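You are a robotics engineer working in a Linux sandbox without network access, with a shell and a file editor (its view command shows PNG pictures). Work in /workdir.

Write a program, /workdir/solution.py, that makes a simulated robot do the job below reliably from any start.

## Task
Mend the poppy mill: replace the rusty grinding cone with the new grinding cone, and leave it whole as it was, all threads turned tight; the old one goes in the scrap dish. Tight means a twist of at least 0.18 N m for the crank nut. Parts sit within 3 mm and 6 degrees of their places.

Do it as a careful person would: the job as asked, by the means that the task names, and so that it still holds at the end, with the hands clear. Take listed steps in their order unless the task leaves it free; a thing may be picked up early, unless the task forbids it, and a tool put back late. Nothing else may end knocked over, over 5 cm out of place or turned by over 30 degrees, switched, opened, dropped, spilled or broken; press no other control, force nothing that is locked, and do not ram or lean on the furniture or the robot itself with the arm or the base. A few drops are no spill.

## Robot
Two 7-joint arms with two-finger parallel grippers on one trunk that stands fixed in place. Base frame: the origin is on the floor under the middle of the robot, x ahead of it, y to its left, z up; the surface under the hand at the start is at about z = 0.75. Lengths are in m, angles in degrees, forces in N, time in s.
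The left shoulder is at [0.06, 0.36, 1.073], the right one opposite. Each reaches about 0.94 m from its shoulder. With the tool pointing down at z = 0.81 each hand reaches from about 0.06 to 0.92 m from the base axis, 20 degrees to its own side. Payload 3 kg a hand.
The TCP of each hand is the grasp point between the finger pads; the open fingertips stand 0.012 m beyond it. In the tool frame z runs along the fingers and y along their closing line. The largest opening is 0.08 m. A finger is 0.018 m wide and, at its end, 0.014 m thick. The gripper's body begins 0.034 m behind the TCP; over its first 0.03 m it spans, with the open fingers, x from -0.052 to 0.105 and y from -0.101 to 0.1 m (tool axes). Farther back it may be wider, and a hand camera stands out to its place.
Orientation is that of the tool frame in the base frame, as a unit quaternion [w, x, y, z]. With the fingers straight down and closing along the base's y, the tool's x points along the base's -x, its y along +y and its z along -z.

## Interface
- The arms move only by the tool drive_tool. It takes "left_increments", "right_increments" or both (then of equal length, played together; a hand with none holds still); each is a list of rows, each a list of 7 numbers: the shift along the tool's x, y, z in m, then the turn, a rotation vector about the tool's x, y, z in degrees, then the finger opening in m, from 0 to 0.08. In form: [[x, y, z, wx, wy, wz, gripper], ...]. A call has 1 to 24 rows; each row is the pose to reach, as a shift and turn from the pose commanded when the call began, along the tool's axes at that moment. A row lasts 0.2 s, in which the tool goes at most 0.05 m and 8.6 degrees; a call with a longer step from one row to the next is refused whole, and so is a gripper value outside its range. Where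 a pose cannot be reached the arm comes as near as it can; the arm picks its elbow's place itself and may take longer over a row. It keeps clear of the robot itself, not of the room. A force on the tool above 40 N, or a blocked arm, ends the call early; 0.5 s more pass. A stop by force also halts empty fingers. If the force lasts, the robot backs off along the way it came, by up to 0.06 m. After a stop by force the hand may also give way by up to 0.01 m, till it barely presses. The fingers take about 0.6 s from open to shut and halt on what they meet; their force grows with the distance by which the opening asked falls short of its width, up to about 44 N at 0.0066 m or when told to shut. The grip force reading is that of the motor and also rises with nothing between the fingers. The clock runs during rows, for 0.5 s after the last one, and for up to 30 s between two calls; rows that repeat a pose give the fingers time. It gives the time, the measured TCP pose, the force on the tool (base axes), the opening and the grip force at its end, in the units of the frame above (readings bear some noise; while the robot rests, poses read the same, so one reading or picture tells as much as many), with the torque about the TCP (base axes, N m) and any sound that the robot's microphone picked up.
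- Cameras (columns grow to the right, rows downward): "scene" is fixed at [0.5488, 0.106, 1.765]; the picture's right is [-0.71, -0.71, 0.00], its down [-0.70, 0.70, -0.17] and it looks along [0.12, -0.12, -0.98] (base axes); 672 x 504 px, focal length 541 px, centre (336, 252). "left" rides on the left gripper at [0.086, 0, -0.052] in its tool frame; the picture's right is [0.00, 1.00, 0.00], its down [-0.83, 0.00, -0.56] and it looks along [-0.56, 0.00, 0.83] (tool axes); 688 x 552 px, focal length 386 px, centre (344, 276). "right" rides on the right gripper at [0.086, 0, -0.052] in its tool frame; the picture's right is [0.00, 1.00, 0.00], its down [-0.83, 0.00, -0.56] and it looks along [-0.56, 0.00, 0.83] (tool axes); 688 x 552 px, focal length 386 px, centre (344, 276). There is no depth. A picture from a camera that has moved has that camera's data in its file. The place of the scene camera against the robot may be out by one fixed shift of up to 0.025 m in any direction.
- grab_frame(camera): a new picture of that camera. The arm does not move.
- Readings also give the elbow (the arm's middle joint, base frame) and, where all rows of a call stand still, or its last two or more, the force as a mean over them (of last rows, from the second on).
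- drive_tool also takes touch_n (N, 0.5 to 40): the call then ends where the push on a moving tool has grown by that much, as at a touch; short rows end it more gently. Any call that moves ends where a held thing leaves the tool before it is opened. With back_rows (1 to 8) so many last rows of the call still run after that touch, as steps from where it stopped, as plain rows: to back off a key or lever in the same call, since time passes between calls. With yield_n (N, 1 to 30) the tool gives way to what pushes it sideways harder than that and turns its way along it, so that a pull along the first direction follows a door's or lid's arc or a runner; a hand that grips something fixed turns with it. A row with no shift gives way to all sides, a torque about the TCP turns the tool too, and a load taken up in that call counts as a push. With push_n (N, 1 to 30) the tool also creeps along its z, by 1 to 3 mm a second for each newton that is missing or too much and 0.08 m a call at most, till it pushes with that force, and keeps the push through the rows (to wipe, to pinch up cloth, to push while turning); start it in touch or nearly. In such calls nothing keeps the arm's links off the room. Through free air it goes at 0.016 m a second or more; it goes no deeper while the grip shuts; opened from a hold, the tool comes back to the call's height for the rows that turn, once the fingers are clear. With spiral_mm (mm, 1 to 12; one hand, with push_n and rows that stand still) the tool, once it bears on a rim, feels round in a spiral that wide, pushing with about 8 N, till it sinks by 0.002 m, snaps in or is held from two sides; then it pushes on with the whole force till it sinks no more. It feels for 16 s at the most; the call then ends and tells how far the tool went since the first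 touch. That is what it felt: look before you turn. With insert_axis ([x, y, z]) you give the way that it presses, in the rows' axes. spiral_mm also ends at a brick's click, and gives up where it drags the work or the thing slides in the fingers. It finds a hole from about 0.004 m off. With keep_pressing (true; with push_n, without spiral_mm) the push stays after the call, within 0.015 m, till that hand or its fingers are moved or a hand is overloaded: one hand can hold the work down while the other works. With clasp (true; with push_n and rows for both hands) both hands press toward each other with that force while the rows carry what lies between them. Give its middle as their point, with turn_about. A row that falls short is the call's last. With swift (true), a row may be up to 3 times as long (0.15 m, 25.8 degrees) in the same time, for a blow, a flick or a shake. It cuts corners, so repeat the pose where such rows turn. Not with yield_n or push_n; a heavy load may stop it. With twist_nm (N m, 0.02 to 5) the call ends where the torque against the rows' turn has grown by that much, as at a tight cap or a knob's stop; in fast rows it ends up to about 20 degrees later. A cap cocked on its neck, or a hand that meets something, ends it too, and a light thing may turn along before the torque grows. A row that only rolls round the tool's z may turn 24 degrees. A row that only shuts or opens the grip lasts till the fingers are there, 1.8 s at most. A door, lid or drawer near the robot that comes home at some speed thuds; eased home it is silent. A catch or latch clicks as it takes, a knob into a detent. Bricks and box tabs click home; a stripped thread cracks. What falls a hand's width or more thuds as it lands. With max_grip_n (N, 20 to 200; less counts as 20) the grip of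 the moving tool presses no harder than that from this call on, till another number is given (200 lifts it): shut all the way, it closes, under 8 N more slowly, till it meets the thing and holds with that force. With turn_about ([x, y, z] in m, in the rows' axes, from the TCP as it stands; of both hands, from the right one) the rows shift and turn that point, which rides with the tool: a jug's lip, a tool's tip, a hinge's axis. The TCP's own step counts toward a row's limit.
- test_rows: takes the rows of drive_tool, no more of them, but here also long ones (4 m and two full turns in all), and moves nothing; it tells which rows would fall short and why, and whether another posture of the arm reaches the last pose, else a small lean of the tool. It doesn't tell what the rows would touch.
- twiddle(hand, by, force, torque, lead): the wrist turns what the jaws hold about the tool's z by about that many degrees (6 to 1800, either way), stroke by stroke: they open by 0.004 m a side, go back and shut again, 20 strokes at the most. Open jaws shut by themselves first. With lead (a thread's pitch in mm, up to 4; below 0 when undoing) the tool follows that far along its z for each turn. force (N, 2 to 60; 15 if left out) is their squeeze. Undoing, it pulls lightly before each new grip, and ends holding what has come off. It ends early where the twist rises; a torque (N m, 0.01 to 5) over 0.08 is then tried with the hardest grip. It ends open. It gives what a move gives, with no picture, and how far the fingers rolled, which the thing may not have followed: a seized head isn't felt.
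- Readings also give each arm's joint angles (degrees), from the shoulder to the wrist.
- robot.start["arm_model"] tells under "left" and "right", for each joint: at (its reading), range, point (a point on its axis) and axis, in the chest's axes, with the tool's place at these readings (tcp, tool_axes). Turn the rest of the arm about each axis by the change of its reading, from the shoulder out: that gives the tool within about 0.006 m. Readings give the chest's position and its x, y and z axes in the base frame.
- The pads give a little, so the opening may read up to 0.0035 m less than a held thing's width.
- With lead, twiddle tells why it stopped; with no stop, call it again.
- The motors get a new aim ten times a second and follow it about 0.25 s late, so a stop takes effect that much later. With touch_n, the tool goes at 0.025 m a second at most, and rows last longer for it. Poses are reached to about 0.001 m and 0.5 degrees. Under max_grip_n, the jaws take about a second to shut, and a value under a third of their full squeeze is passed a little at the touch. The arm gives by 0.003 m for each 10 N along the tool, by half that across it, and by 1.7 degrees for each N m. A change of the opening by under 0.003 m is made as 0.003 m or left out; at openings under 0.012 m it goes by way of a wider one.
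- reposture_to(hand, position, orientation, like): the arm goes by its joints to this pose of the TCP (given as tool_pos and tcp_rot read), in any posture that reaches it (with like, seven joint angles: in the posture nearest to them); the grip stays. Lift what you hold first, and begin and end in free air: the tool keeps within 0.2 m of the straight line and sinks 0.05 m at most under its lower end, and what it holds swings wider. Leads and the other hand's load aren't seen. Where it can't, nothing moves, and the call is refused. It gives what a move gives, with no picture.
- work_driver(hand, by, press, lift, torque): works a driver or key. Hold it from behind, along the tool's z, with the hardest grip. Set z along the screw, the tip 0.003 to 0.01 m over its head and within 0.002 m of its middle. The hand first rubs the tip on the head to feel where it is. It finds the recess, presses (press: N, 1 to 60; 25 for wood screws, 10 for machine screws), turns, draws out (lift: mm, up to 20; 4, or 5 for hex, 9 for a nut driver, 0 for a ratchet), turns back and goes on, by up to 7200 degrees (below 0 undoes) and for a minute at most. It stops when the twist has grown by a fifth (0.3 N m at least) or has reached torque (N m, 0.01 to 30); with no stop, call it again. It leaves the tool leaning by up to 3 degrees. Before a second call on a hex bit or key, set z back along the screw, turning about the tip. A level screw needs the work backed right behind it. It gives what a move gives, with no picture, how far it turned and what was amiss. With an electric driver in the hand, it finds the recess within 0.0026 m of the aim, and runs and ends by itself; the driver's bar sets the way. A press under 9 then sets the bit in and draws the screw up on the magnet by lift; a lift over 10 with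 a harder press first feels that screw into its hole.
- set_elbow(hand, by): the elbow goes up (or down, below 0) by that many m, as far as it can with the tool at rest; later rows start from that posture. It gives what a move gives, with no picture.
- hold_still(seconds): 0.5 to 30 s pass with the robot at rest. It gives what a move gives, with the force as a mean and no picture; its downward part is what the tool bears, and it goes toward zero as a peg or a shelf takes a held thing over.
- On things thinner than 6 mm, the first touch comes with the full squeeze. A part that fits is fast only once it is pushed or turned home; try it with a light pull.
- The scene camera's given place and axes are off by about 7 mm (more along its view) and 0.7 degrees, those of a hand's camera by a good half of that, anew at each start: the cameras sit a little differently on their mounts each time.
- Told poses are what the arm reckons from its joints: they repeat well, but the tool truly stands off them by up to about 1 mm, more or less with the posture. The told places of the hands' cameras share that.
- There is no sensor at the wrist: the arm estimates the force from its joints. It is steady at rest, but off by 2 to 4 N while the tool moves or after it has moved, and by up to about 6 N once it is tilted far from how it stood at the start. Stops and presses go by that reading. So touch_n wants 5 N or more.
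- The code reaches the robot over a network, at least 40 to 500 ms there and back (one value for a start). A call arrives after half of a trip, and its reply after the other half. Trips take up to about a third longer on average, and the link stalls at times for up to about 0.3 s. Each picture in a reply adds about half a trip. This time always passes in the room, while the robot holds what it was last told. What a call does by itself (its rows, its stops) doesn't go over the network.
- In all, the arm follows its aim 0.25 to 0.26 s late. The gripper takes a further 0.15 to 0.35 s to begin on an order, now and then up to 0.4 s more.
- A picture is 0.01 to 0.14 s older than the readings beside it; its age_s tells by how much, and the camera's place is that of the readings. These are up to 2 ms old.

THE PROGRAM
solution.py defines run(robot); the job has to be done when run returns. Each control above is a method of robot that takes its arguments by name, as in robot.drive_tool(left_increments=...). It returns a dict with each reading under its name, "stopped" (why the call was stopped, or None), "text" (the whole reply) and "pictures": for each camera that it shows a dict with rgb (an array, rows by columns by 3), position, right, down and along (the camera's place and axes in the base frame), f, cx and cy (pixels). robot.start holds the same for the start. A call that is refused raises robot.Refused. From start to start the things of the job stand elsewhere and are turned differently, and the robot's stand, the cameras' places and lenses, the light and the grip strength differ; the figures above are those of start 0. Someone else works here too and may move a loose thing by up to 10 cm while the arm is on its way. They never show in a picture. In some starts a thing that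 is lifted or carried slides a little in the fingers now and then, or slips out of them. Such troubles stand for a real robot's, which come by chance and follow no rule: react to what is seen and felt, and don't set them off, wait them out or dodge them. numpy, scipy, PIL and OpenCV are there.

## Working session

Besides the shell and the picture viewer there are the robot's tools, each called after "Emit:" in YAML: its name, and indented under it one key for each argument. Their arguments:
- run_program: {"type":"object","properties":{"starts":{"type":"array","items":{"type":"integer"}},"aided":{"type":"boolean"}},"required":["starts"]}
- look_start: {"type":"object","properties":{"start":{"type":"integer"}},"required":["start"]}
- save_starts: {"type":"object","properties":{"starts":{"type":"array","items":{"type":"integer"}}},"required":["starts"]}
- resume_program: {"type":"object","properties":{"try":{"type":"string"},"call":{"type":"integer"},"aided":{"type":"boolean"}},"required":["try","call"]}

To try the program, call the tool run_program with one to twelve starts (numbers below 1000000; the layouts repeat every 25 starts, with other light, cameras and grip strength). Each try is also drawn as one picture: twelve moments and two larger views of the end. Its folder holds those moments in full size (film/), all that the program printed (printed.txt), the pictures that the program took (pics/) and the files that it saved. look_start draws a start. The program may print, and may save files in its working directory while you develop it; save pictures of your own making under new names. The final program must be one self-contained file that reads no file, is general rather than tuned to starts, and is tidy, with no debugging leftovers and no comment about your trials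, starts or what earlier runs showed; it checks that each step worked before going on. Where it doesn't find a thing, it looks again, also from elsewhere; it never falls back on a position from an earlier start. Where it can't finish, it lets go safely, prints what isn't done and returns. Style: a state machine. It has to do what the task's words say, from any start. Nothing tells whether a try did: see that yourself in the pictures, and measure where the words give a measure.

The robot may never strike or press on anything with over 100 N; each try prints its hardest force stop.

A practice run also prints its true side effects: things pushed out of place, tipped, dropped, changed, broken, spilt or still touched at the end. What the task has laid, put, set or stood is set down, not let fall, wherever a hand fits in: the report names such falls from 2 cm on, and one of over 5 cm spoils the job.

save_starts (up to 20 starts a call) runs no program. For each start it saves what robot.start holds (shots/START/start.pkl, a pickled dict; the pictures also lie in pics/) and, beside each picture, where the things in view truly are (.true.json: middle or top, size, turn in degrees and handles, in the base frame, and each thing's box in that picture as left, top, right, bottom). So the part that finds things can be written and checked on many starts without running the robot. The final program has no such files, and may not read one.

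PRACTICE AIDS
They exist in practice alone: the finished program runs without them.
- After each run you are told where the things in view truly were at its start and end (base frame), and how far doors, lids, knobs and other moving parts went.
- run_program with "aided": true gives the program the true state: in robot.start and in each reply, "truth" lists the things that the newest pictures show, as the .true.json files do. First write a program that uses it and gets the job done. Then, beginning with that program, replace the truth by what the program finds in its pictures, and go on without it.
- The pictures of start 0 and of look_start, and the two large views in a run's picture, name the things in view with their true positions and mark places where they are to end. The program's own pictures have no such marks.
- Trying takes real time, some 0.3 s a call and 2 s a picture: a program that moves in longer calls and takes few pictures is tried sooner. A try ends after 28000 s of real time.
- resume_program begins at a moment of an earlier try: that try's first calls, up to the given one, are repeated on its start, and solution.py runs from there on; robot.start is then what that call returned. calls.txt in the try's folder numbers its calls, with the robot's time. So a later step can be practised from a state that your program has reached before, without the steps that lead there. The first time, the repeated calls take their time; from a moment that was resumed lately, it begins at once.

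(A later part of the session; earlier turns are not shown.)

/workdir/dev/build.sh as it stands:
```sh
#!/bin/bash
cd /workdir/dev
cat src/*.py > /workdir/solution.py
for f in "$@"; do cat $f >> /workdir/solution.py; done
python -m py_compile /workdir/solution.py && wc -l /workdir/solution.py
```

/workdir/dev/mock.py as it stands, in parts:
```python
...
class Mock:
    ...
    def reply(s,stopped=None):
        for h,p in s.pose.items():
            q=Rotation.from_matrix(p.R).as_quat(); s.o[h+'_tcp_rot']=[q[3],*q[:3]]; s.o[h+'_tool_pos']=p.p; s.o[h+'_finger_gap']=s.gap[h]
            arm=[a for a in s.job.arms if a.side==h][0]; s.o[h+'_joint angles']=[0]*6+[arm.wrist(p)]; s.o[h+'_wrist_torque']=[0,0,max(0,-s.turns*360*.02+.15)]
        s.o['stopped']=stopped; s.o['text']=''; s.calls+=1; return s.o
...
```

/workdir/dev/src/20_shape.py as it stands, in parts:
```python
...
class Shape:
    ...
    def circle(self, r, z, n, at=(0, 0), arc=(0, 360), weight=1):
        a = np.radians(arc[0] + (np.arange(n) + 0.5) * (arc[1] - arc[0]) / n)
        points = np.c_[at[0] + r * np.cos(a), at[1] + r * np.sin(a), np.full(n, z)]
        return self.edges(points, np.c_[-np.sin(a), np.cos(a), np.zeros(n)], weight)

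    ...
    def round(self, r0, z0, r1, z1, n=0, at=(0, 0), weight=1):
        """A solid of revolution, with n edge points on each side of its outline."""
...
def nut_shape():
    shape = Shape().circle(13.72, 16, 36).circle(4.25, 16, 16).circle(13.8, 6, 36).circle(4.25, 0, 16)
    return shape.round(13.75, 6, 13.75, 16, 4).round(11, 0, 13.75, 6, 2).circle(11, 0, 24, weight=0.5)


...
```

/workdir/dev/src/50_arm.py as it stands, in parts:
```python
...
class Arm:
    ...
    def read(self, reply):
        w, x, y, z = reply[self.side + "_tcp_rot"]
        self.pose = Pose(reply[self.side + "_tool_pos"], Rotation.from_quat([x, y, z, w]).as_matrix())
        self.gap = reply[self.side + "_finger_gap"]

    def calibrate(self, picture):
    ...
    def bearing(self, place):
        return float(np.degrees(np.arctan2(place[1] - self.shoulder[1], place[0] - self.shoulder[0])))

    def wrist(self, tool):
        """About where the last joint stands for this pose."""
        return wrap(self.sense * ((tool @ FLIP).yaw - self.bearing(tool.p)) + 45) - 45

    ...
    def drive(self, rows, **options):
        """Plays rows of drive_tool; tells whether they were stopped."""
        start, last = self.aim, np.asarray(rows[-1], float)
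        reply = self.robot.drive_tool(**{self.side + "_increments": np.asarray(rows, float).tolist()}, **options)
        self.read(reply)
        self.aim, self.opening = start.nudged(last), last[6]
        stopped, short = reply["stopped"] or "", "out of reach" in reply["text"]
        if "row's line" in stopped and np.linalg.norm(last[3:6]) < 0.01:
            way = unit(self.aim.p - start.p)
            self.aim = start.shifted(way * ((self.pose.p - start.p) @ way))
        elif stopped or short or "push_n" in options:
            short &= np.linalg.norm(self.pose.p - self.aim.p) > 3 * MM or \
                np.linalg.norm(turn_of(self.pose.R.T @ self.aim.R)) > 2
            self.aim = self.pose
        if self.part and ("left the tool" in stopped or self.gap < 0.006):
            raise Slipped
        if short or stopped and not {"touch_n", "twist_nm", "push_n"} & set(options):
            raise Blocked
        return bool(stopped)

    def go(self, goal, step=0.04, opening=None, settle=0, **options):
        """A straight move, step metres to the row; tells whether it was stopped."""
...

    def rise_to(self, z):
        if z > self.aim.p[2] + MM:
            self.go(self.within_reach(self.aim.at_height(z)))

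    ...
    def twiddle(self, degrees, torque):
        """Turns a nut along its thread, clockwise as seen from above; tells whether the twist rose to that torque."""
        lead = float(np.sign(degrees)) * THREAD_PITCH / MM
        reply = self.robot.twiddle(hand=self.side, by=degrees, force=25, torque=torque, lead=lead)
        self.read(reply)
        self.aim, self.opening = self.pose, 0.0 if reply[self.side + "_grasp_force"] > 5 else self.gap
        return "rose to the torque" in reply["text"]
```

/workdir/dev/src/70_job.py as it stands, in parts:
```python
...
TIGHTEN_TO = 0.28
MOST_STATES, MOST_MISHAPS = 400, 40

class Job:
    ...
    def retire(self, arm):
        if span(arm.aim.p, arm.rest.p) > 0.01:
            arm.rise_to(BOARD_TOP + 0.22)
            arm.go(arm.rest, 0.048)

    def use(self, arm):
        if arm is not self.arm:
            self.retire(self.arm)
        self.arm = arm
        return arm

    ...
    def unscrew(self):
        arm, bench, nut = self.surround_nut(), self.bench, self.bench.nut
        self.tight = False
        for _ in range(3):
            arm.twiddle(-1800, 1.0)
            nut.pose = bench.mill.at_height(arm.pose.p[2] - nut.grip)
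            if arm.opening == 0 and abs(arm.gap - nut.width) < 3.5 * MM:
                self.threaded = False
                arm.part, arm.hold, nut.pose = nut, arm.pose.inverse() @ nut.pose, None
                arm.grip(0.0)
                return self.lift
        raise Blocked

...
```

```bash
cd /workdir/dev/src; sed -n 230,450p 70_job.py; cd ..; cat hook.py; cat drops.py; cat ds.py; cat lk.py; cat prod.py
```

```text
        if arm.feel(tool.p - arm.aim.p, 10) > 2 * MM:
            part.spurned.append((arm, tool))
            raise Blocked
        arm.grip(0.0)
        if abs(arm.gap - part.width) > 3.5 * MM:
            part.spurned.append((arm, tool))
            arm.grip(opening)
            raise Blocked
        arm.part, arm.hold, part.pose = part, arm.pose.inverse() @ part.pose, None
        return self.lift

    def confirm(self, part, radius):
        """Looks whether the part lies where it is thought to; if not, it counts as lost."""
        bench, views = self.bench, [self.arm.look()]
        if bench.on_spindle(part):
            quality, pose = recognise_on_spindle(bench, part, views)
            if part.shape is CONE and not bench.at_home(bench.bridge) and quality < SURE:
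                quality, pose = 1.0, bench.home(part)
        else:
            quality, pose = recognise(bench, part, views, part.pose, radius, part.pose.tilt > 3)
        part.last_seen, part.pose = part.pose.p, pose if quality > SURE else None
        if part.pose is None:
            self.mishap(f"The {part.name} isn't where it was expected.")
        return part.pose is not None

    def lift(self):
        """Draws the held part off the spindle, or up from where it lay."""
        arm, mill = self.arm, self.bench.mill
        held = arm.aim @ arm.hold
        if span(held.p, mill.p) < 5 * MM:
            if arm.feel(UP * (mill.p[2] + SPINDLE_TIP + 0.012 - held.p[2]), 20) > 2 * MM:
                raise Blocked
        else:
            arm.go(arm.aim.raised(0.02), 0.01)
        self.check_hold()
        return self.delivery

    # ---- states: putting a part

    def lower(self, tool):
        """Sets the held part down with the tool at about that pose, and draws back."""
        arm, part = self.arm, self.arm.part
        arm.go(tool.raised(0.008), 0.012)
        if arm.feel(-UP * 0.012, 6, 2 * MM) > 0.008:
            arm.go(arm.aim.raised(0.01))
        part.pose = tool @ arm.hold
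        part.spurned = []
        arm.let_go(part.width + 0.016)
        arm.go(backed(arm.aim, HOVER), settle=1)
        self.confirm(part, 0.012)
        return self.choose

    def approach(self, plan):
        """Carries the part to just over where plan() puts the tool, minding slides on the way."""
        for looks in range(4):
            tool = plan()
            if tool is None or looks and span(tool.p, self.arm.aim.p) < 0.012 and np.abs(tool.R - self.arm.aim.R).max() < 0.3:
                break
            self.travel(tool.raised(0.025))
            view = self.check_hold()
            if self.delivery == self.scrap and not self.check_dish(view):
                return None
        return tool

    def park(self):
        self.delivery = self.park
        tool = self.approach(lambda: self.bench.parking(self.arm, self.worker, self.scene))
        if tool is None:
            raise Stuck(f"there is no room for the {self.part.name}")
        return self.lower(tool)

    def check_dish(self, view):
        arm, bench = self.arm, self.bench
        others = [(MILL, bench.mill), (arm.part.shape, arm.pose @ arm.hold)]
        dish, quality = fit_dish(view, Pose(bench.dish.p), 0.02, others)
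        bench.dish = dish if quality > SURE else None
        return bench.dish is not None

    def scrap(self):
        tool = self.approach(lambda: self.bench.scrapping(self.arm))
        return self.park if tool is None else self.lower(tool)

    def fit(self):
        """Lowers the held part over the spindle onto its seat."""
        arm, bench, part = self.arm, self.bench, self.arm.part
        seat = part.seat + THREAD_START * (part is bench.nut)
        for attempt in range(3):
            for looks in range(4):
                tool = bench.fitting(arm)
                if tool is None:
                    return self.park
                if looks and np.linalg.norm(tool.p - arm.pose.p) < 3 * MM and np.abs(tool.R - arm.pose.R).max() < 0.05:
                    break
                self.travel(tool) if span(tool.p, arm.aim.p) > 0.02 else arm.go(tool, 0.01, settle=1)
                view = self.check_hold()
            held = [(part.shape, arm.pose @ arm.hold)] + bench.things()[3:]
            mill, quality = follow_mill(view, bench.mill, held)
            tool = mill @ bench.mill.inverse() @ tool
            if span(mill.p, bench.mill.p) > 1.5 * MM:
                bench.move_mill(mill)
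            arm.place_exactly(tool)
            depth = (tool @ arm.hold).p[2] - mill.p[2] - seat
            if self.sink(tool.p[2] - min(depth, bench.sinking(arm, tool, depth + 1.5 * MM))):
                part.pose, part.spurned = bench.mill.raised(seat), []
                arm.let_go(part.width + 0.010)
                arm.go(arm.aim.raised(HOVER), 0.02, settle=1)
                self.confirm(part, 0.0)
                return self.choose
            self.mishap(f"The {part.name} met something on its way to its seat.")
            arm.go(arm.aim.at_height(tool.p[2]), 0.01)
        return self.park

    def sink(self, bottom):
        """Lowers the tool to that height, feeling round wherever its part bears; tells whether it got there."""
        arm, axis = self.arm, self.bench.mill.p
        twists = [0.8, -1.6, 2.4, -3.2] * (arm.part is self.bench.bridge)
        while True:
            arm.go(arm.aim.at_height(bottom - 0.5 * MM), 3 * MM, touch_n=6)
            bearing = arm.pose.p[2]
            if bearing > bottom + 2 * MM:
                arm.spiral()
            if arm.pose.p[2] < bottom + 2 * MM:
                return True
            if arm.pose.p[2] > bearing - 1.5 * MM:
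                if not twists or bearing > bottom + 0.012:
                    return False
                arm.go(Pose(axis + UP * 2 * MM, about_z(twists.pop(0))) @ arm.aim.shifted(-axis), settle=1)

    # ---- states: mishaps

    def after_slip(self):
        arm, part = self.arm, self.arm.part
        part.last_seen, part.spurned = (arm.pose @ arm.hold).p, []
        arm.part = arm.hold = None
        self.mishap(f"The {part.name} slipped out of the fingers.")
        arm.rise_to(self.bench.mill.p[2] + 0.22)
        return self.choose

    def back_off(self):
        arm, part = self.arm, self.part
        self.mishap("A move was stopped short.")
        if arm.part:
            arm.go(arm.within_reach(arm.aim.raised(0.02)), 0.01)
            self.check_hold()
            return self.lift
        if arm.opening < 0.01 and part:
            arm.grip(part.width + 0.012)
        arm.go(arm.within_reach(backed(arm.aim, HOVER)), 0.01)
        if part and part.pose:
            part.last_seen, part.pose = part.pose.p, None
        return self.choose if self.bench.board else self.survey

    def search(self):
        bench, part = self.bench, self.part
        if self.search_at(part.last_seen):
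            return self.choose
        known = [(other.shape, other.pose) for other in bench.parts if other.pose]
        for place in changes(self.scene, self.overview(), bench.mill.p[2], known)[:4]:
            if self.search_at(place):
                return self.choose
        raise Stuck(f"the {part.name} is nowhere to be seen")

    def search_at(self, place):
        bench, part = self.bench, self.part
        place = vec(place[0], place[1], bench.ground(place))
        near_mill = span(place, bench.mill.p) < 0.1
        place[2] += 0.09 * near_mill
        arm = self.use(self.worker if span(self.worker.shoulder, place) < 0.83 else self.nearest_arm(place))
        views = [self.look_at(place, 0.14, yaw) for yaw in (40, -40)]
        others = bench.things(part)
        fits = [recognise_on_spindle(bench, part, views)] if near_mill else []
        for askew in (False, True):
            if max([0] + [quality for quality, _ in fits]) < 0.72:
                for _, pose in spot(bench, part, views[-1], place, 0.08 if askew else 0.12, askew):
                    pose = settle(part, views, pose, others, True)
                    fits.append((judge(part, views, pose, others), pose))
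        quality, pose = max(fits, key=lambda fit: fit[0])
        part.pose = pose if quality > SURE else None
        return part.pose is not None

    def seek_dish(self):
        bench = self.bench
        dish, quality = find_dish(self.overview(), bench.mill.p[2])
        for side in (1, -1):
            if quality < SURE:
                place = bench.mill.p + vec(-0.05, 0.2 * side, 0)
                self.use(self.nearest_arm(place))
                dish, quality = find_dish(self.look_at(place, 0.26), bench.mill.p[2])
        if quality < SURE:
            raise Stuck("the scrap dish is nowhere to be seen")
        bench.dish = dish
        return self.choose

    # ---- states: the end

    def inspect(self):
        for arm in self.arms:
            self.retire(arm)
        return None

    def give_up(self, reason):
        bench = self.bench
        try:
            if self.arm.part:
                self.park()
            for arm in self.arms:
                self.retire(arm)
        except (Stuck, Blocked, Slipped, self.robot.Refused):
            pass
        print(f"Not finished: {reason}.")


def run(robot):
    Job(robot).run()


# ================================================================ DEV HOOK
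import pickle as _pk, time as _tm, traceback as _tb
np.set_printoptions(precision=1, suppress=True, linewidth=250)
_LOG = open('log.txt', 'w'); _S = dict(n=0, clock=0.0, truth={}, fresh={}, looks=[], job=None)
_NAMES = {'crank nut': 'crank nut', 'crank': 'mill crank', 'bearing bridge': 'bearing bridge', 'rusty grinding cone': 'rusty grinding cone', 'new grinding cone': 'grinding cone'}
_CENTRE = {'crank nut': (0, 0, 8), 'crank': (41.4, 0, 21), 'bearing bridge': (0, 0, 4.5), 'rusty grinding cone': (0, 0, 22), 'new grinding cone': (0, 0, 22)}
def _log(*a): print(f"[{_S['n']} {_S['clock']:.0f}]", *a, file=_LOG, flush=True)
def _p(pose): return 'None' if pose is None else f"{pose.p*1e3} y{pose.yaw:.1f} t{pose.tilt:.1f}"
def _err(part, pose):
    t = _S['fresh'].get(_NAMES[part.name])
    if t is None: return 'no truth'
    s = f"true {np.array(t['centre'])*1e3} y{t['yaw']} t{t['tilt']}"
    return s if pose is None else f"ERR {(pose(vec(*_CENTRE[part.name])*MM)-t['centre'])*1e3} " + s
def _short(t): return t.replace('the force on the tool changed by as much as was asked','TOUCH').replace('; the commanded pose is now the measured one','').replace('stopped in ','').replace(' (left hand)','').replace(' (right hand)','').split('; the commanded pose now')[0][:110]
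class _Robot:
    def __init__(s, r): s._r = r; s.start = r.start; s.Refused = r.Refused; s._see(r.start)
    def _see(s, o):
        if o.get('truth') and o.get('pictures'):
            _S['fresh'] = {t['name']: t for t in o['truth']}; _S['truth'].update(_S['fresh'])
    def __getattr__(s, name):
        def call(**kw):
            try: o = getattr(s._r, name)(**kw)
            except s.Refused as e:
                _S['n'] += 1; _log('REFUSED', name, str(e)[:300]); raise
            _S['n'] += 1; _S['clock'] = o.get('clock', _S['clock']); s._see(o); _S['last'] = o
            if name == 'grab_frame':
                pic = {k: v for k, v in o['pictures'][kw['camera']].items() if k != 'rgb'}; job = _S['job']; b = job.bench
                _S['looks'].append(dict(n=_S['n'], cam=kw['camera'], pic=pic, truth=o.get('truth'), gaps={a.side: a.gap for a in job.arms}, mounts={a.side: (a.mount.p, a.mount.R) for a in job.arms}, state=_S.get('state'),
                    part=job.part and job.part.name, poses={k: (v.p, v.R) for k, v in [('mill', b.mill), ('board', b.board), ('dish', b.dish), ('scene', job.scene_camera), ('hold', job.arm.hold)] + [(a.side, a.eye) for a in job.arms] + [(p.name, p.pose) for p in b.parts] if v}))
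            if name == 'twiddle':
                h = kw['hand']; _log(f"   TW {kw} -> {np.array(o[h+'_tool_pos'])*1e3} f{np.array(o[h+'_contact_force'])} gap{o[h+'_finger_gap']*1e3:.1f} gf{o[h+'_grasp_force']} q7 {o[h+'_joint angles'][-1]}", [l[:150] for l in o['text'].split('\n') if not l.startswith(('left_', 'right_', 'chest', 'clock', 'stops so')) and 'joints allow' not in l])
            if name == 'drive_tool':
                h = 'left' if 'left_increments' in kw else 'right'; rows = kw[h + '_increments']
                extra = [l[:130] for l in o['text'].split('\n') if not l.startswith(('left_', 'right_', 'chest', 'clock', 'stopped', 'stops so')) and 'joints allow' not in l]
                _log(f"   {h[0]} {len(rows)}r {np.array(rows[-1][:3])*1e3} {np.array(rows[-1][3:6])} g{rows[-1][6]*1e3:.0f} { {k: v for k, v in kw.items() if 'incr' not in k} or ''} -> {np.array(o[h+'_tool_pos'])*1e3} f{np.array(o[h+'_contact_force'])} tz{o[h+'_wrist_torque'][2]} gap{o[h+'_finger_gap']*1e3:.1f} gf{o[h+'_grasp_force']} q7 {o[h+'_joint angles'][-1]}", _short(o['stopped'] or ''), extra or '')
            return o
        return call
def _wrap_state(name):
    f = getattr(Job, name)
    def g(self, *a, **k):
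        _S['state'] = name; _log('STATE', name, self.part and self.part.name, *[x for x in a if isinstance(x, np.ndarray)]); return f(self, *a, **k)
    setattr(Job, name, g)
for _n in 'survey measure take_stock unscrew screw tighten pick lift park scrap fit after_slip back_off search search_at seek_dish inspect give_up'.split():
    if hasattr(Job, _n): _wrap_state(_n)
def _spy(name, show):
    f = globals()[name]
    def g(*a, **k):
        t = _tm.process_time(); r = f(*a, **k); _log(' ', name, show(r, *a), f'({_tm.process_time()-t:.1f}s)'); return r
    globals()[name] = g
def _col(part, v, pose): 
    c = v.colour(pose(Shape().circle(7, part.middle[2] / MM, 12).points)); return None if c is None else (c + 4) / np.percentile(v.rgb[::4, ::4], 95) * 100
_spy('recognise', lambda r, b, part, views, *a: f"{part.name} q{r[0]:.2f} {_p(r[1])} {_err(part, r[1])} col{_col(part, views[-1], r[1])}")
_spy('recognise_on_spindle', lambda r, b, part, views: f"{part.name} q{r[0]:.2f} {_p(r[1])} {_err(part, r[1])} col{_col(part, views[-1], r[1])}")
_spy('measure_hold', lambda r, v, part, hold: f"{part.name} q{r[0]:.2f} was {hold.p*1e3} now {r[1].p*1e3} t{(FLIP@r[1]).tilt:.1f} {_p(v.tool@r[1])} {_err(part, v.tool@r[1])}")
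_spy('spot', lambda r, b, part, v, place, rad, askew: f"{part.name} askew={askew} " + ' | '.join(f"q{q:.2f} {_p(p)}" for q, p in r[:3]) + ' ' + _err(part, r[0][1] if r else None))
_spy('measure_mill', lambda r, views, eye, mill: f"{_p(r[1])} was {_p(mill)} eye moved {(r[0].p-eye.p)*1e3} true {_S['truth'].get('poppy mill', {}).get('centre')}")
_spy('fit_mill', lambda r, *a: f"q{r[1]:.2f} {_p(r[0])}")
_spy('find_board', lambda r, *a: _p(r))
_spy('fit_dish', lambda r, *a: f"q{r[1]:.2f} {_p(r[0])} true {_S['fresh'].get('scrap dish', {}).get('centre')}")
_spy('changes', lambda r, *a: str([p * 1e3 for p in r]))
_mishap = Job.mishap
def _mis(self, what): _log('MISHAP', what); return _mishap(self, what)
Job.mishap = _mis
_spy('follow_mill', lambda r, v, m, o: f"q{r[1]:.2f} {_p(r[0])} was {_p(m)} true {_S['fresh'].get('poppy mill', {}).get('centre')}")
def run(robot):
    r = _Robot(robot)
    try:
        _S['job'] = job = Job(r); job.run()
        for p in job.bench.parts: _log('END', p.name, _p(p.pose))
    except Exception:
        _log(_tb.format_exc()); print('CRASH', _tb.format_exc()[-120:])
    finally:
        _pk.dump(_S['looks'], open('looks.pkl', 'wb')); print(f"calls {_S['n']} clock {_S['clock']:.0f}")


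# ================================================================ DATASET OF DROPS
_rng = None
def _dropper(self):
    global _rng
    arm, b, part = self.arm, self.bench, self.arm.part
    if _rng is None: _rng = np.random.default_rng(int(abs(self.robot.start['left_tool_pos'][0] * 1e4 + self.robot.start['right_tool_pos'][1] * 1e6)))
    m = b.mill.p; u = _rng.random()
    over = u < (0.5 if part is b.new else 0.12 if part is not b.rusty else 0.25)
    for _ in range(200):
        d = _rng.uniform(0.012, 0.075) if over else _rng.uniform(0.08, 0.27); a = np.radians(180 + _rng.uniform(-65, 65))
        place = m + vec(d * np.cos(a), d * np.sin(a), 0.155 + part.grip)
        tool = pointing_down(place, arm.bearing(place) + _rng.uniform(-100, 60)).nudged(vec(0, 0, 0, *_rng.normal(0, 1, 2).clip(-1.5, 1.5) * (8, 16) * (not over), 0))
        if arm.reaches(tool) and b.room(PALM, tool) > 0.005: break
    self.travel(tool); _S['state'] = 'drop'
    v = _rng.normal(0, 0.012, 2) * (not over); w = part.width + 0.02
    arm.part = arm.hold = None
    arm.drive([[v[0] * k, v[1] * k, 0, 0, 0, 0, 0 if k < 1 else w] for k in range(4)])
    arm.rise_to(m[2] + 0.22); _S['state'] = 'dropped'; self.overview()
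    t = _S['fresh'].get(_NAMES[part.name]); c = vec(*t['centre']) if t else place * (1, 1, 0) + UP * 0.85
    _log('DROPPED', part.name, over, t and (t['centre'], t['yaw'], t['tilt']))
    if c[2] > 0.7 and 0.3 < c[0] < 1.0:
        at = c + vec(*_rng.normal(0, 0.008, 2), 0); at[2] = b.ground(at) + 0.09 * (span(at, m) < 0.1)
        self.use(self.worker if span(self.worker.shoulder, at) < 0.83 else self.nearest_arm(at))
        for yaw in (60, 0, -60): self.look_at(at, 0.14, yaw)
    t = _S['truth'].get(_NAMES[part.name]); _S['fresh'] = dict(_S['truth'])
    if span(c, m) < 0.085 and c[2] > m[2] + 0.07 and part is not b.new:
        if part is not b.nut: _S['todo'] = [p for p in _S['todo'] if p is b.new]
    part.pose = None
    return self.choose
def _next(self):
    b = self.bench
    if 'todo' not in _S: _S['todo'] = list(b.parts)
    if not _S['todo']: return None
    self.part = _S['todo'].pop(0); self.delivery = self.park
    if self.part.pose is None: return self.choose
    return self.unscrew if self.part is b.nut else self.pick
Job.park = _dropper; Job.choose = _next
from lk import *
NAMES={'crank nut':'crank nut','crank':'mill crank','bearing bridge':'bearing bridge','rusty grinding cone':'rusty grinding cone','new grinding cone':'grinding cone'}
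CENTRE={'crank nut':(0,0,8),'crank':(41.4,0,21),'bearing bridge':(0,0,4.5),'rusty grinding cone':(0,0,22),'new grinding cone':(0,0,22)}
def samples():
    out=[]
    for s in (0,1,2,3,4,5,6,7,9,10,11,12):
        L=list(looks(f'014_start{s}').values())
        for i,l in enumerate(L):
            if l['cam']=='scene' and l['state']=='dropped' and i+3<len(L) and all(x['state']=='dropped' and x['cam']!='scene' for x in L[i+1:i+4]):
                ts=[truth_of(x).get(NAMES[l['part']]) for x in L[i+1:i+4]]; ts=[t for t in ts if t]
                if len(ts)>=2 and truth_of(l): out.append(dict(s=s,part=l['part'],first=L[0],scene=l,hands=L[i+1:i+4],t=ts[-1]))
    return out
if __name__=='__main__':
    S=samples(); ims=[]
    for k,x in sorted(enumerate(S),key=lambda e:e[1]['part']):
        v,P=view_of(x['hands'][1]); c=v.project(vec(*x['t']['centre'])); r=130 if x['part'] in('crank','bearing bridge') else 75
        im=cv2.getRectSubPix(cv2.imread(x['hands'][1]['file']),(2*r,2*r),tuple(map(float,c))); im=cv2.resize(im,(220,220),interpolation=cv2.INTER_AREA if r>110 else cv2.INTER_CUBIC)
        cv2.putText(im,f"{k} s{x['s']} t{x['t']['tilt']}",(2,12),0,0.45,(0,255,0),1); ims.append(im)
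    print(len(S)); sheet(ims,8)
from prod import *
def looks(run):
    L=pickle.load(open(f'/workdir/runs/{run}/looks.pkl','rb'))
    F=sorted([f for f in glob.glob(f'/workdir/runs/{run}/pics/*.png') if not os.path.basename(f).startswith('000')],key=lambda f:int(os.path.basename(f).split('_')[0]))
    F=F[len(F)-len(L):] if len(F)>len(L) else F
    for l,f in zip(L,F): l['file']=f
    return {l['n']:l for l in L}
def view_of(l,eye=None):
    pic=dict(l['pic']); pic['rgb']=cv2.imread(l['file'])[:,:,::-1]
    P={k:Pose(*v) for k,v in l['poses'].items()}
    if l['cam']=='scene': return View(pic,P.get('scene') or told_camera(pic)),P
    mount=Pose(*l['mounts'][l['cam']]); tool=told_camera(pic)@mount.inverse()
    return View(pic,tool@(eye or P.get(l['cam']) or mount),tool,l['gaps'][l['cam']]).masked(),P
def truth_of(l): return {t['name']:t for t in l['truth'] or []}
def bench_of(P):
    b=Bench(); b.mill,b.board,b.dish=P.get('mill'),P.get('board'),P.get('dish')
    for p in b.parts: p.pose=P.get(p.name)
    return b
import glob,pickle,json,time,sys,os
for _f in sorted(glob.glob('/workdir/dev/src/*.py')): exec(compile(open(_f).read(),_f,'exec'))
np.set_printoptions(precision=2,suppress=True,linewidth=200)
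def tool_of(r,h):
    q=r[h+'_tcp_rot']; return Pose(r[h+'_tool_pos'],Rotation.from_quat([*q[1:],q[0]]).as_matrix())
def drawv(v,items,sc=2,crop=None,text=None):
    im=cv2.resize(np.clip(v.rgb*(0.75+0.25*v.free[...,None]),0,255).astype(np.uint8)[:,:,::-1].copy(),None,fx=sc,fy=sc,interpolation=cv2.INTER_CUBIC if sc>1 else cv2.INTER_AREA)
    for j,(sh,po) in enumerate(items):
        if po is None: continue
        for p in v.edges(sh,po)[1]: cv2.circle(im,(int(round((p[0]+.5)*sc-.5)),int(round((p[1]+.5)*sc-.5))),1,[(0,255,0),(255,0,255),(255,255,0),(0,0,255)][j%4],-1)
    if crop: im=im[int(crop[1]*sc):int(crop[3]*sc),int(crop[0]*sc):int(crop[2]*sc)].copy()
    if text: cv2.putText(im,text,(3,14),0,0.45,(0,255,0),1)
    return im
def sheet(ims,cols,out='/workdir/dev/m1.png'):
    h=max(i.shape[0] for i in ims); w=max(i.shape[1] for i in ims)
    ims=[cv2.copyMakeBorder(i,0,h-i.shape[0],0,w-i.shape[1],cv2.BORDER_CONSTANT) for i in ims]
    while len(ims)%cols: ims.append(np.zeros_like(ims[0]))
    cv2.imwrite(out,np.vstack([np.hstack(ims[i:i+cols]) for i in range(0,len(ims),cols)]))
def shot_truth(s):
    T={}
    for f in glob.glob(f'/workdir/shots/{s}/**/*.true.json',recursive=True):
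        d=json.load(open(f)); d=d if isinstance(d,list) else d.get('things',d)
        for t in d: T[t['name']]=t
    return T
```

```bash
cd /workdir/dev; cat e10.py; cat elib.py | head -60; cat ../runs/015_start5/printed.txt | head -60; ls ../runs/015_start5
```

```text
def run(robot):
    arm=Arm(robot,'right')
    last={}
    f=robot.drive_tool
    class R:
        start=robot.start
        def drive_tool(s,**k): last['o']=f(**k); return last['o']
    arm.robot=R()
    def go(x,y,z,yaw=0):
        p=vec(x,y,z)*MM
        try: arm.go(pointing_down(p,arm.bearing(p)+yaw) if z!=1080 else arm.rest,0.048 if z==1080 else 0.04)
        except Blocked: print('blocked')
        o=last['o']; print((x,y,z,yaw),np.round(o['right_joint angles']).astype(int).tolist())
    for k in range(3):
        go(400,-460,1080); go(765,-80,930,(0,70,-20)[k]); go(540,-200+60*k,930); go(540,-200+60*k,982); go(400,-460,1080); go(500,-216,890,60); go(480,-230,890,-60); go(480,-230,982,-60)
    o=last['o']; t=o['clock']; q=o['right_joint angles']
    o=robot.reposture_to(hand='right',position=o['right_tool_pos'],orientation=o['right_tcp_rot'],like=[arm.sense*-arm.bearing(arm.pose.p),0,0,120,0,60,arm.wrist(arm.pose)])
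    print(o['clock']-t,o['right_joint angles'],o['right_tool_pos'],o['text'][-300:])


np.set_printoptions(precision=1, suppress=True, linewidth=250)
def pose_of(o,h='left'):
    w,x,y,z=o[h+'_tcp_rot']; return Pose(o[h+'_tool_pos'],Rotation.from_quat([x,y,z,w]).as_matrix())
class A:
    def __init__(s,robot,h='left'): s.r=robot; s.h=h; s.o=robot.start; s.aim=pose_of(s.o,h); s.g=0.0
    def show(s,tag):
        o=s.o; h=s.h
        extra=[l for l in o['text'].split('\n') if not l.startswith(('left_','right_','chest','clock','stops so')) and 'joints allow' not in l]
        print(tag,f"t{o['clock']:.1f}",np.array(o[h+'_tool_pos'])*1e3,np.array(o[h+'_contact_force']),'tz',o[h+'_wrist_torque'][2],'gap',o[h+'_finger_gap'],'q7',o[h+'_joint angles'][-1],' | '.join(extra)[:420])
    def drive(s,rows,**k):
        s.o=s.r.drive_tool(**{s.h+'_increments':np.asarray(rows,float).tolist()},**k); s.aim=s.aim.nudged(np.asarray(rows[-1],float))
        if s.o['stopped'] or 'push_n' in k: s.aim=pose_of(s.o,s.h)
    def go(s,goal,step=0.02,**k):
        d=s.aim.inverse()@goal; r=turn_of(d.R); n=int(max(np.linalg.norm(d.p)/step,np.linalg.norm(r)/8))+1
        s.drive([np.r_[d.p*i/n,r*i/n,s.g] for i in list(range(1,n+1))+[n]],**k)
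    def truth(s,*names):
        o=s.r.grab_frame(camera=s.h); print('   ',[(t['name'],t['centre'],t['yaw'],t['tilt']) for t in o['truth'] if t['name'] in names])

FLIP = Pose(R=np.diag([-1.0, 1.0, -1.0]))
def down(p,yaw): return Pose(p,about_z(yaw))@FLIP
(400, -460, 1080, 0) [-5, -36, -10, 151, -7, 65, -11]
(765, -80, 930, 0) [18, 48, 6, 68, -5, 65, 2]
(540, -200, 930, 0) [12, 5, 7, 136, -1, 39, 0]
(540, -200, 982, 0) [12, 0, 7, 133, 0, 47, 0]
(400, -460, 1080, 0) [-5, -36, -10, 151, -6, 65, -11]
(500, -216, 890, 60) [21, 4, -3, 145, 1, 31, -60]
(480, -230, 890, -60) [23, 1, -6, 149, 0, 30, 60]
(480, -230, 982, -60) [23, -11, -6, 146, -2, 46, 61]
(400, -460, 1080, 0) [16, -41, -29, 150, -20, 68, 1]
(765, -80, 930, 70) [32, 49, -16, 67, 13, 66, -76]
(540, -140, 930, 0) [56, 10, -32, 131, 8, 41, -5]
(540, -140, 982, 0) [57, 4, -32, 129, 3, 48, -2]
(400, -460, 1080, 0) [28, -46, -38, 150, -28, 71, 8]
(500, -216, 890, 60) [79, 9, -59, 144, 14, 32, -70]
(480, -230, 890, -60) [105, 21, -84, 147, 36, 37, 34]
(480, -230, 982, -60) [128, 30, -111, 144, 35, 54, 34]
(400, -460, 1080, 0) [125, 43, -146, 150, 25, 70, -38]
(765, -80, 930, -20) [48, 56, -45, 66, 38, 71, 4]
(540, -80, 930, 0) [84, 21, -55, 124, 24, 46, -17]
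(540, -80, 982, 0) [88, 14, -60, 123, 16, 51, -11]
(400, -460, 1080, 0) [42, -56, -49, 148, -39, 79, 18]
(500, -216, 890, 60) [114, -36, -99, 141, -52, 47, -24]
(480, -230, 890, -60) [113, -8, -98, 149, -16, 31, 72]
(480, -230, 982, -60) [80, -23, -63, 144, -27, 50, 80]
3.8000000000000043 [8.4, -11.1, 8.8, 145.5, 2.5, 45.6, 58.2] [0.4801, -0.2301, 0.9807] 0.9, 0.7]
right_wrist_torque: [-0.08, -0.08, 0.02]
right_finger_gap: 0.08
right_grasp_force: 0.0
right_joint angles: [8.4, -11.1, 8.8, 145.5, 2.5, 45.6, 58.2]
right_elbow: [0.077, -0.345, 1.3991]
chest position: [0.0001, 0.0001, 1.0731]
chest axes: [[1.0, 0.0, 0.0], [0.0, 1.0, 0.0], [0.0, 0.0, 1.0]]
calls.txt
film
film.png
pics
printed.txt
solution.py
```

View /workdir/dev/m1.png

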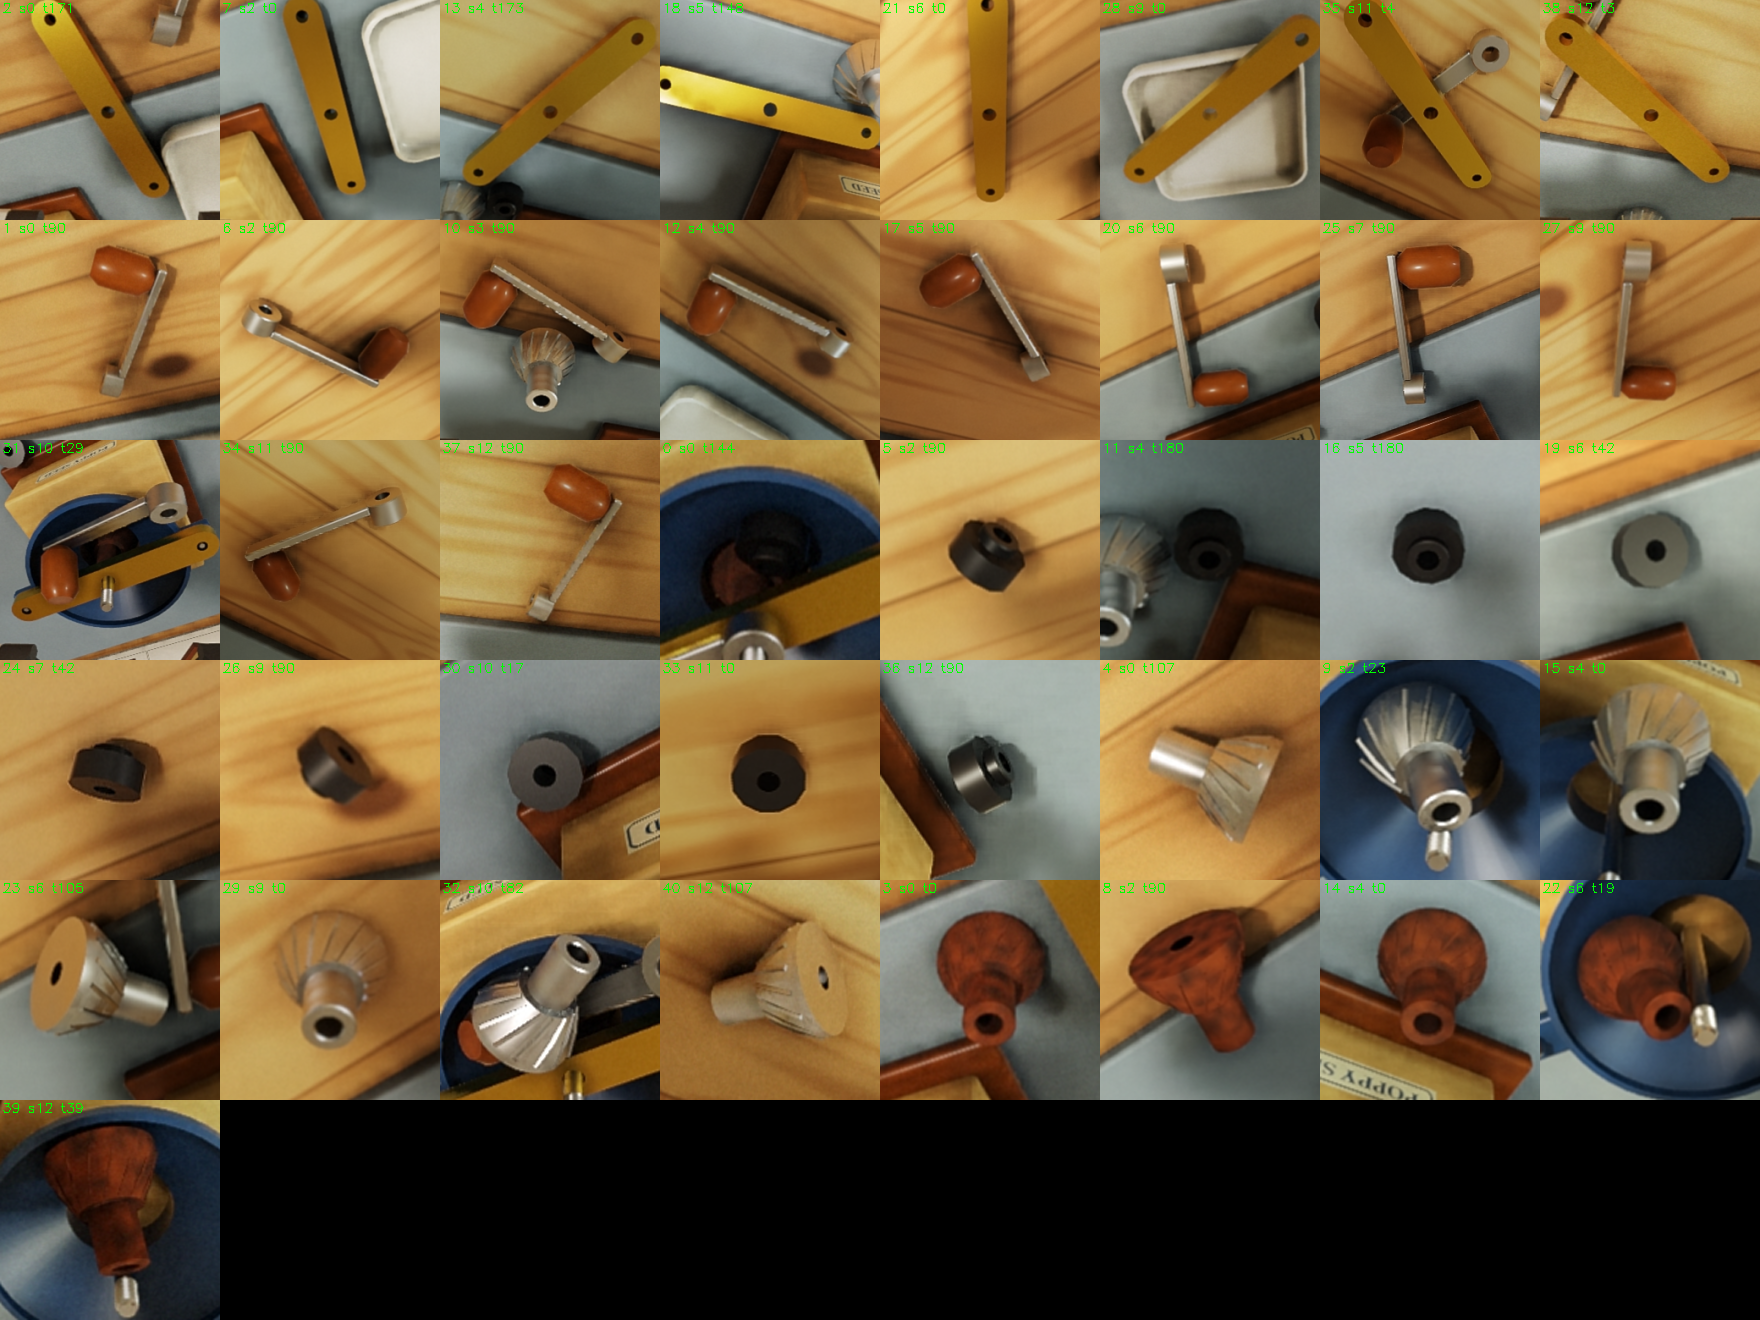

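```bash
cd /workdir/dev/src; python - <<'E'
import re
def sub(f,a,b,n=1):
    s=open(f).read(); assert s.count(a)>=1,(f,a); open(f,'w').write(s.replace(a,b) if n==0 else s.replace(a,b,n))
sub('20_shape.py','''    return shape.round(13.75, 6, 13.75, 16, 4).round(11, 0, 13.75, 6, 2).circle(11, 0, 24, weight=0.5)''',
'''    return shape.round(13.75, 6, 13.75, 16, 4).round(7.2, 0, 7.2, 6, 2).circle(7.2, 0, 20)''')
sub('50_arm.py','''        self.gap = reply[self.side + "_finger_gap"]
''','''        self.gap, self.joints = reply[self.side + "_finger_gap"], reply[self.side + "_joint angles"]
''')
sub('50_arm.py','''        if self.part and ("left the tool" in stopped or self.gap < 0.006):''','''        if self.part and ("left the tool" in stopped or self.gap < 0.6 * self.part.width):''')
sub('50_arm.py','''    def rise_to(self, z):''','''    def unwind(self):
        """Turns the elbow back to its plain place, with the hand staying where it is."""
        x, y, z, w = Rotation.from_matrix(self.aim.R).as_quat().tolist()
        like = [-self.sense * self.bearing(self.aim.p), 0, 0, 120, 0, 60, self.wrist(self.aim)]
        self.read(self.robot.reposture_to(hand=self.side, position=self.aim.p.tolist(), orientation=[w, x, y, z], like=like))

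    def rise_to(self, z):''')
sub('70_job.py','''            arm.go(arm.rest, 0.048)
''','''            arm.go(arm.rest, 0.048)
            if abs(arm.joints[2]) > 20:
                arm.unwind()
''')
sub('70_job.py','''        if arm is not self.arm:
            self.retire(self.arm)''','''        if arm is not self.arm or abs(arm.joints[2]) > 50:
            self.retire(self.arm)''')
sub('70_job.py','''        for _ in range(3):
            arm.twiddle(-1800, 1.0)''','''        for _ in range(6):
            arm.twiddle(-1800, 1.0)''')
sub('70_job.py','MOST_STATES, MOST_MISHAPS = 400, 40','MOST_STATES, MOST_MISHAPS = 400, 12')
E
cd ..; sed -i "s/q7 {o\[h+'_joint angles'\]\[-1\]}\", _short/q {[round(q) for q in o[h+'_joint angles']]}\", _short/" hook.py; ./build.sh hook.py
```

```text
1650 /workdir/solution.py
```

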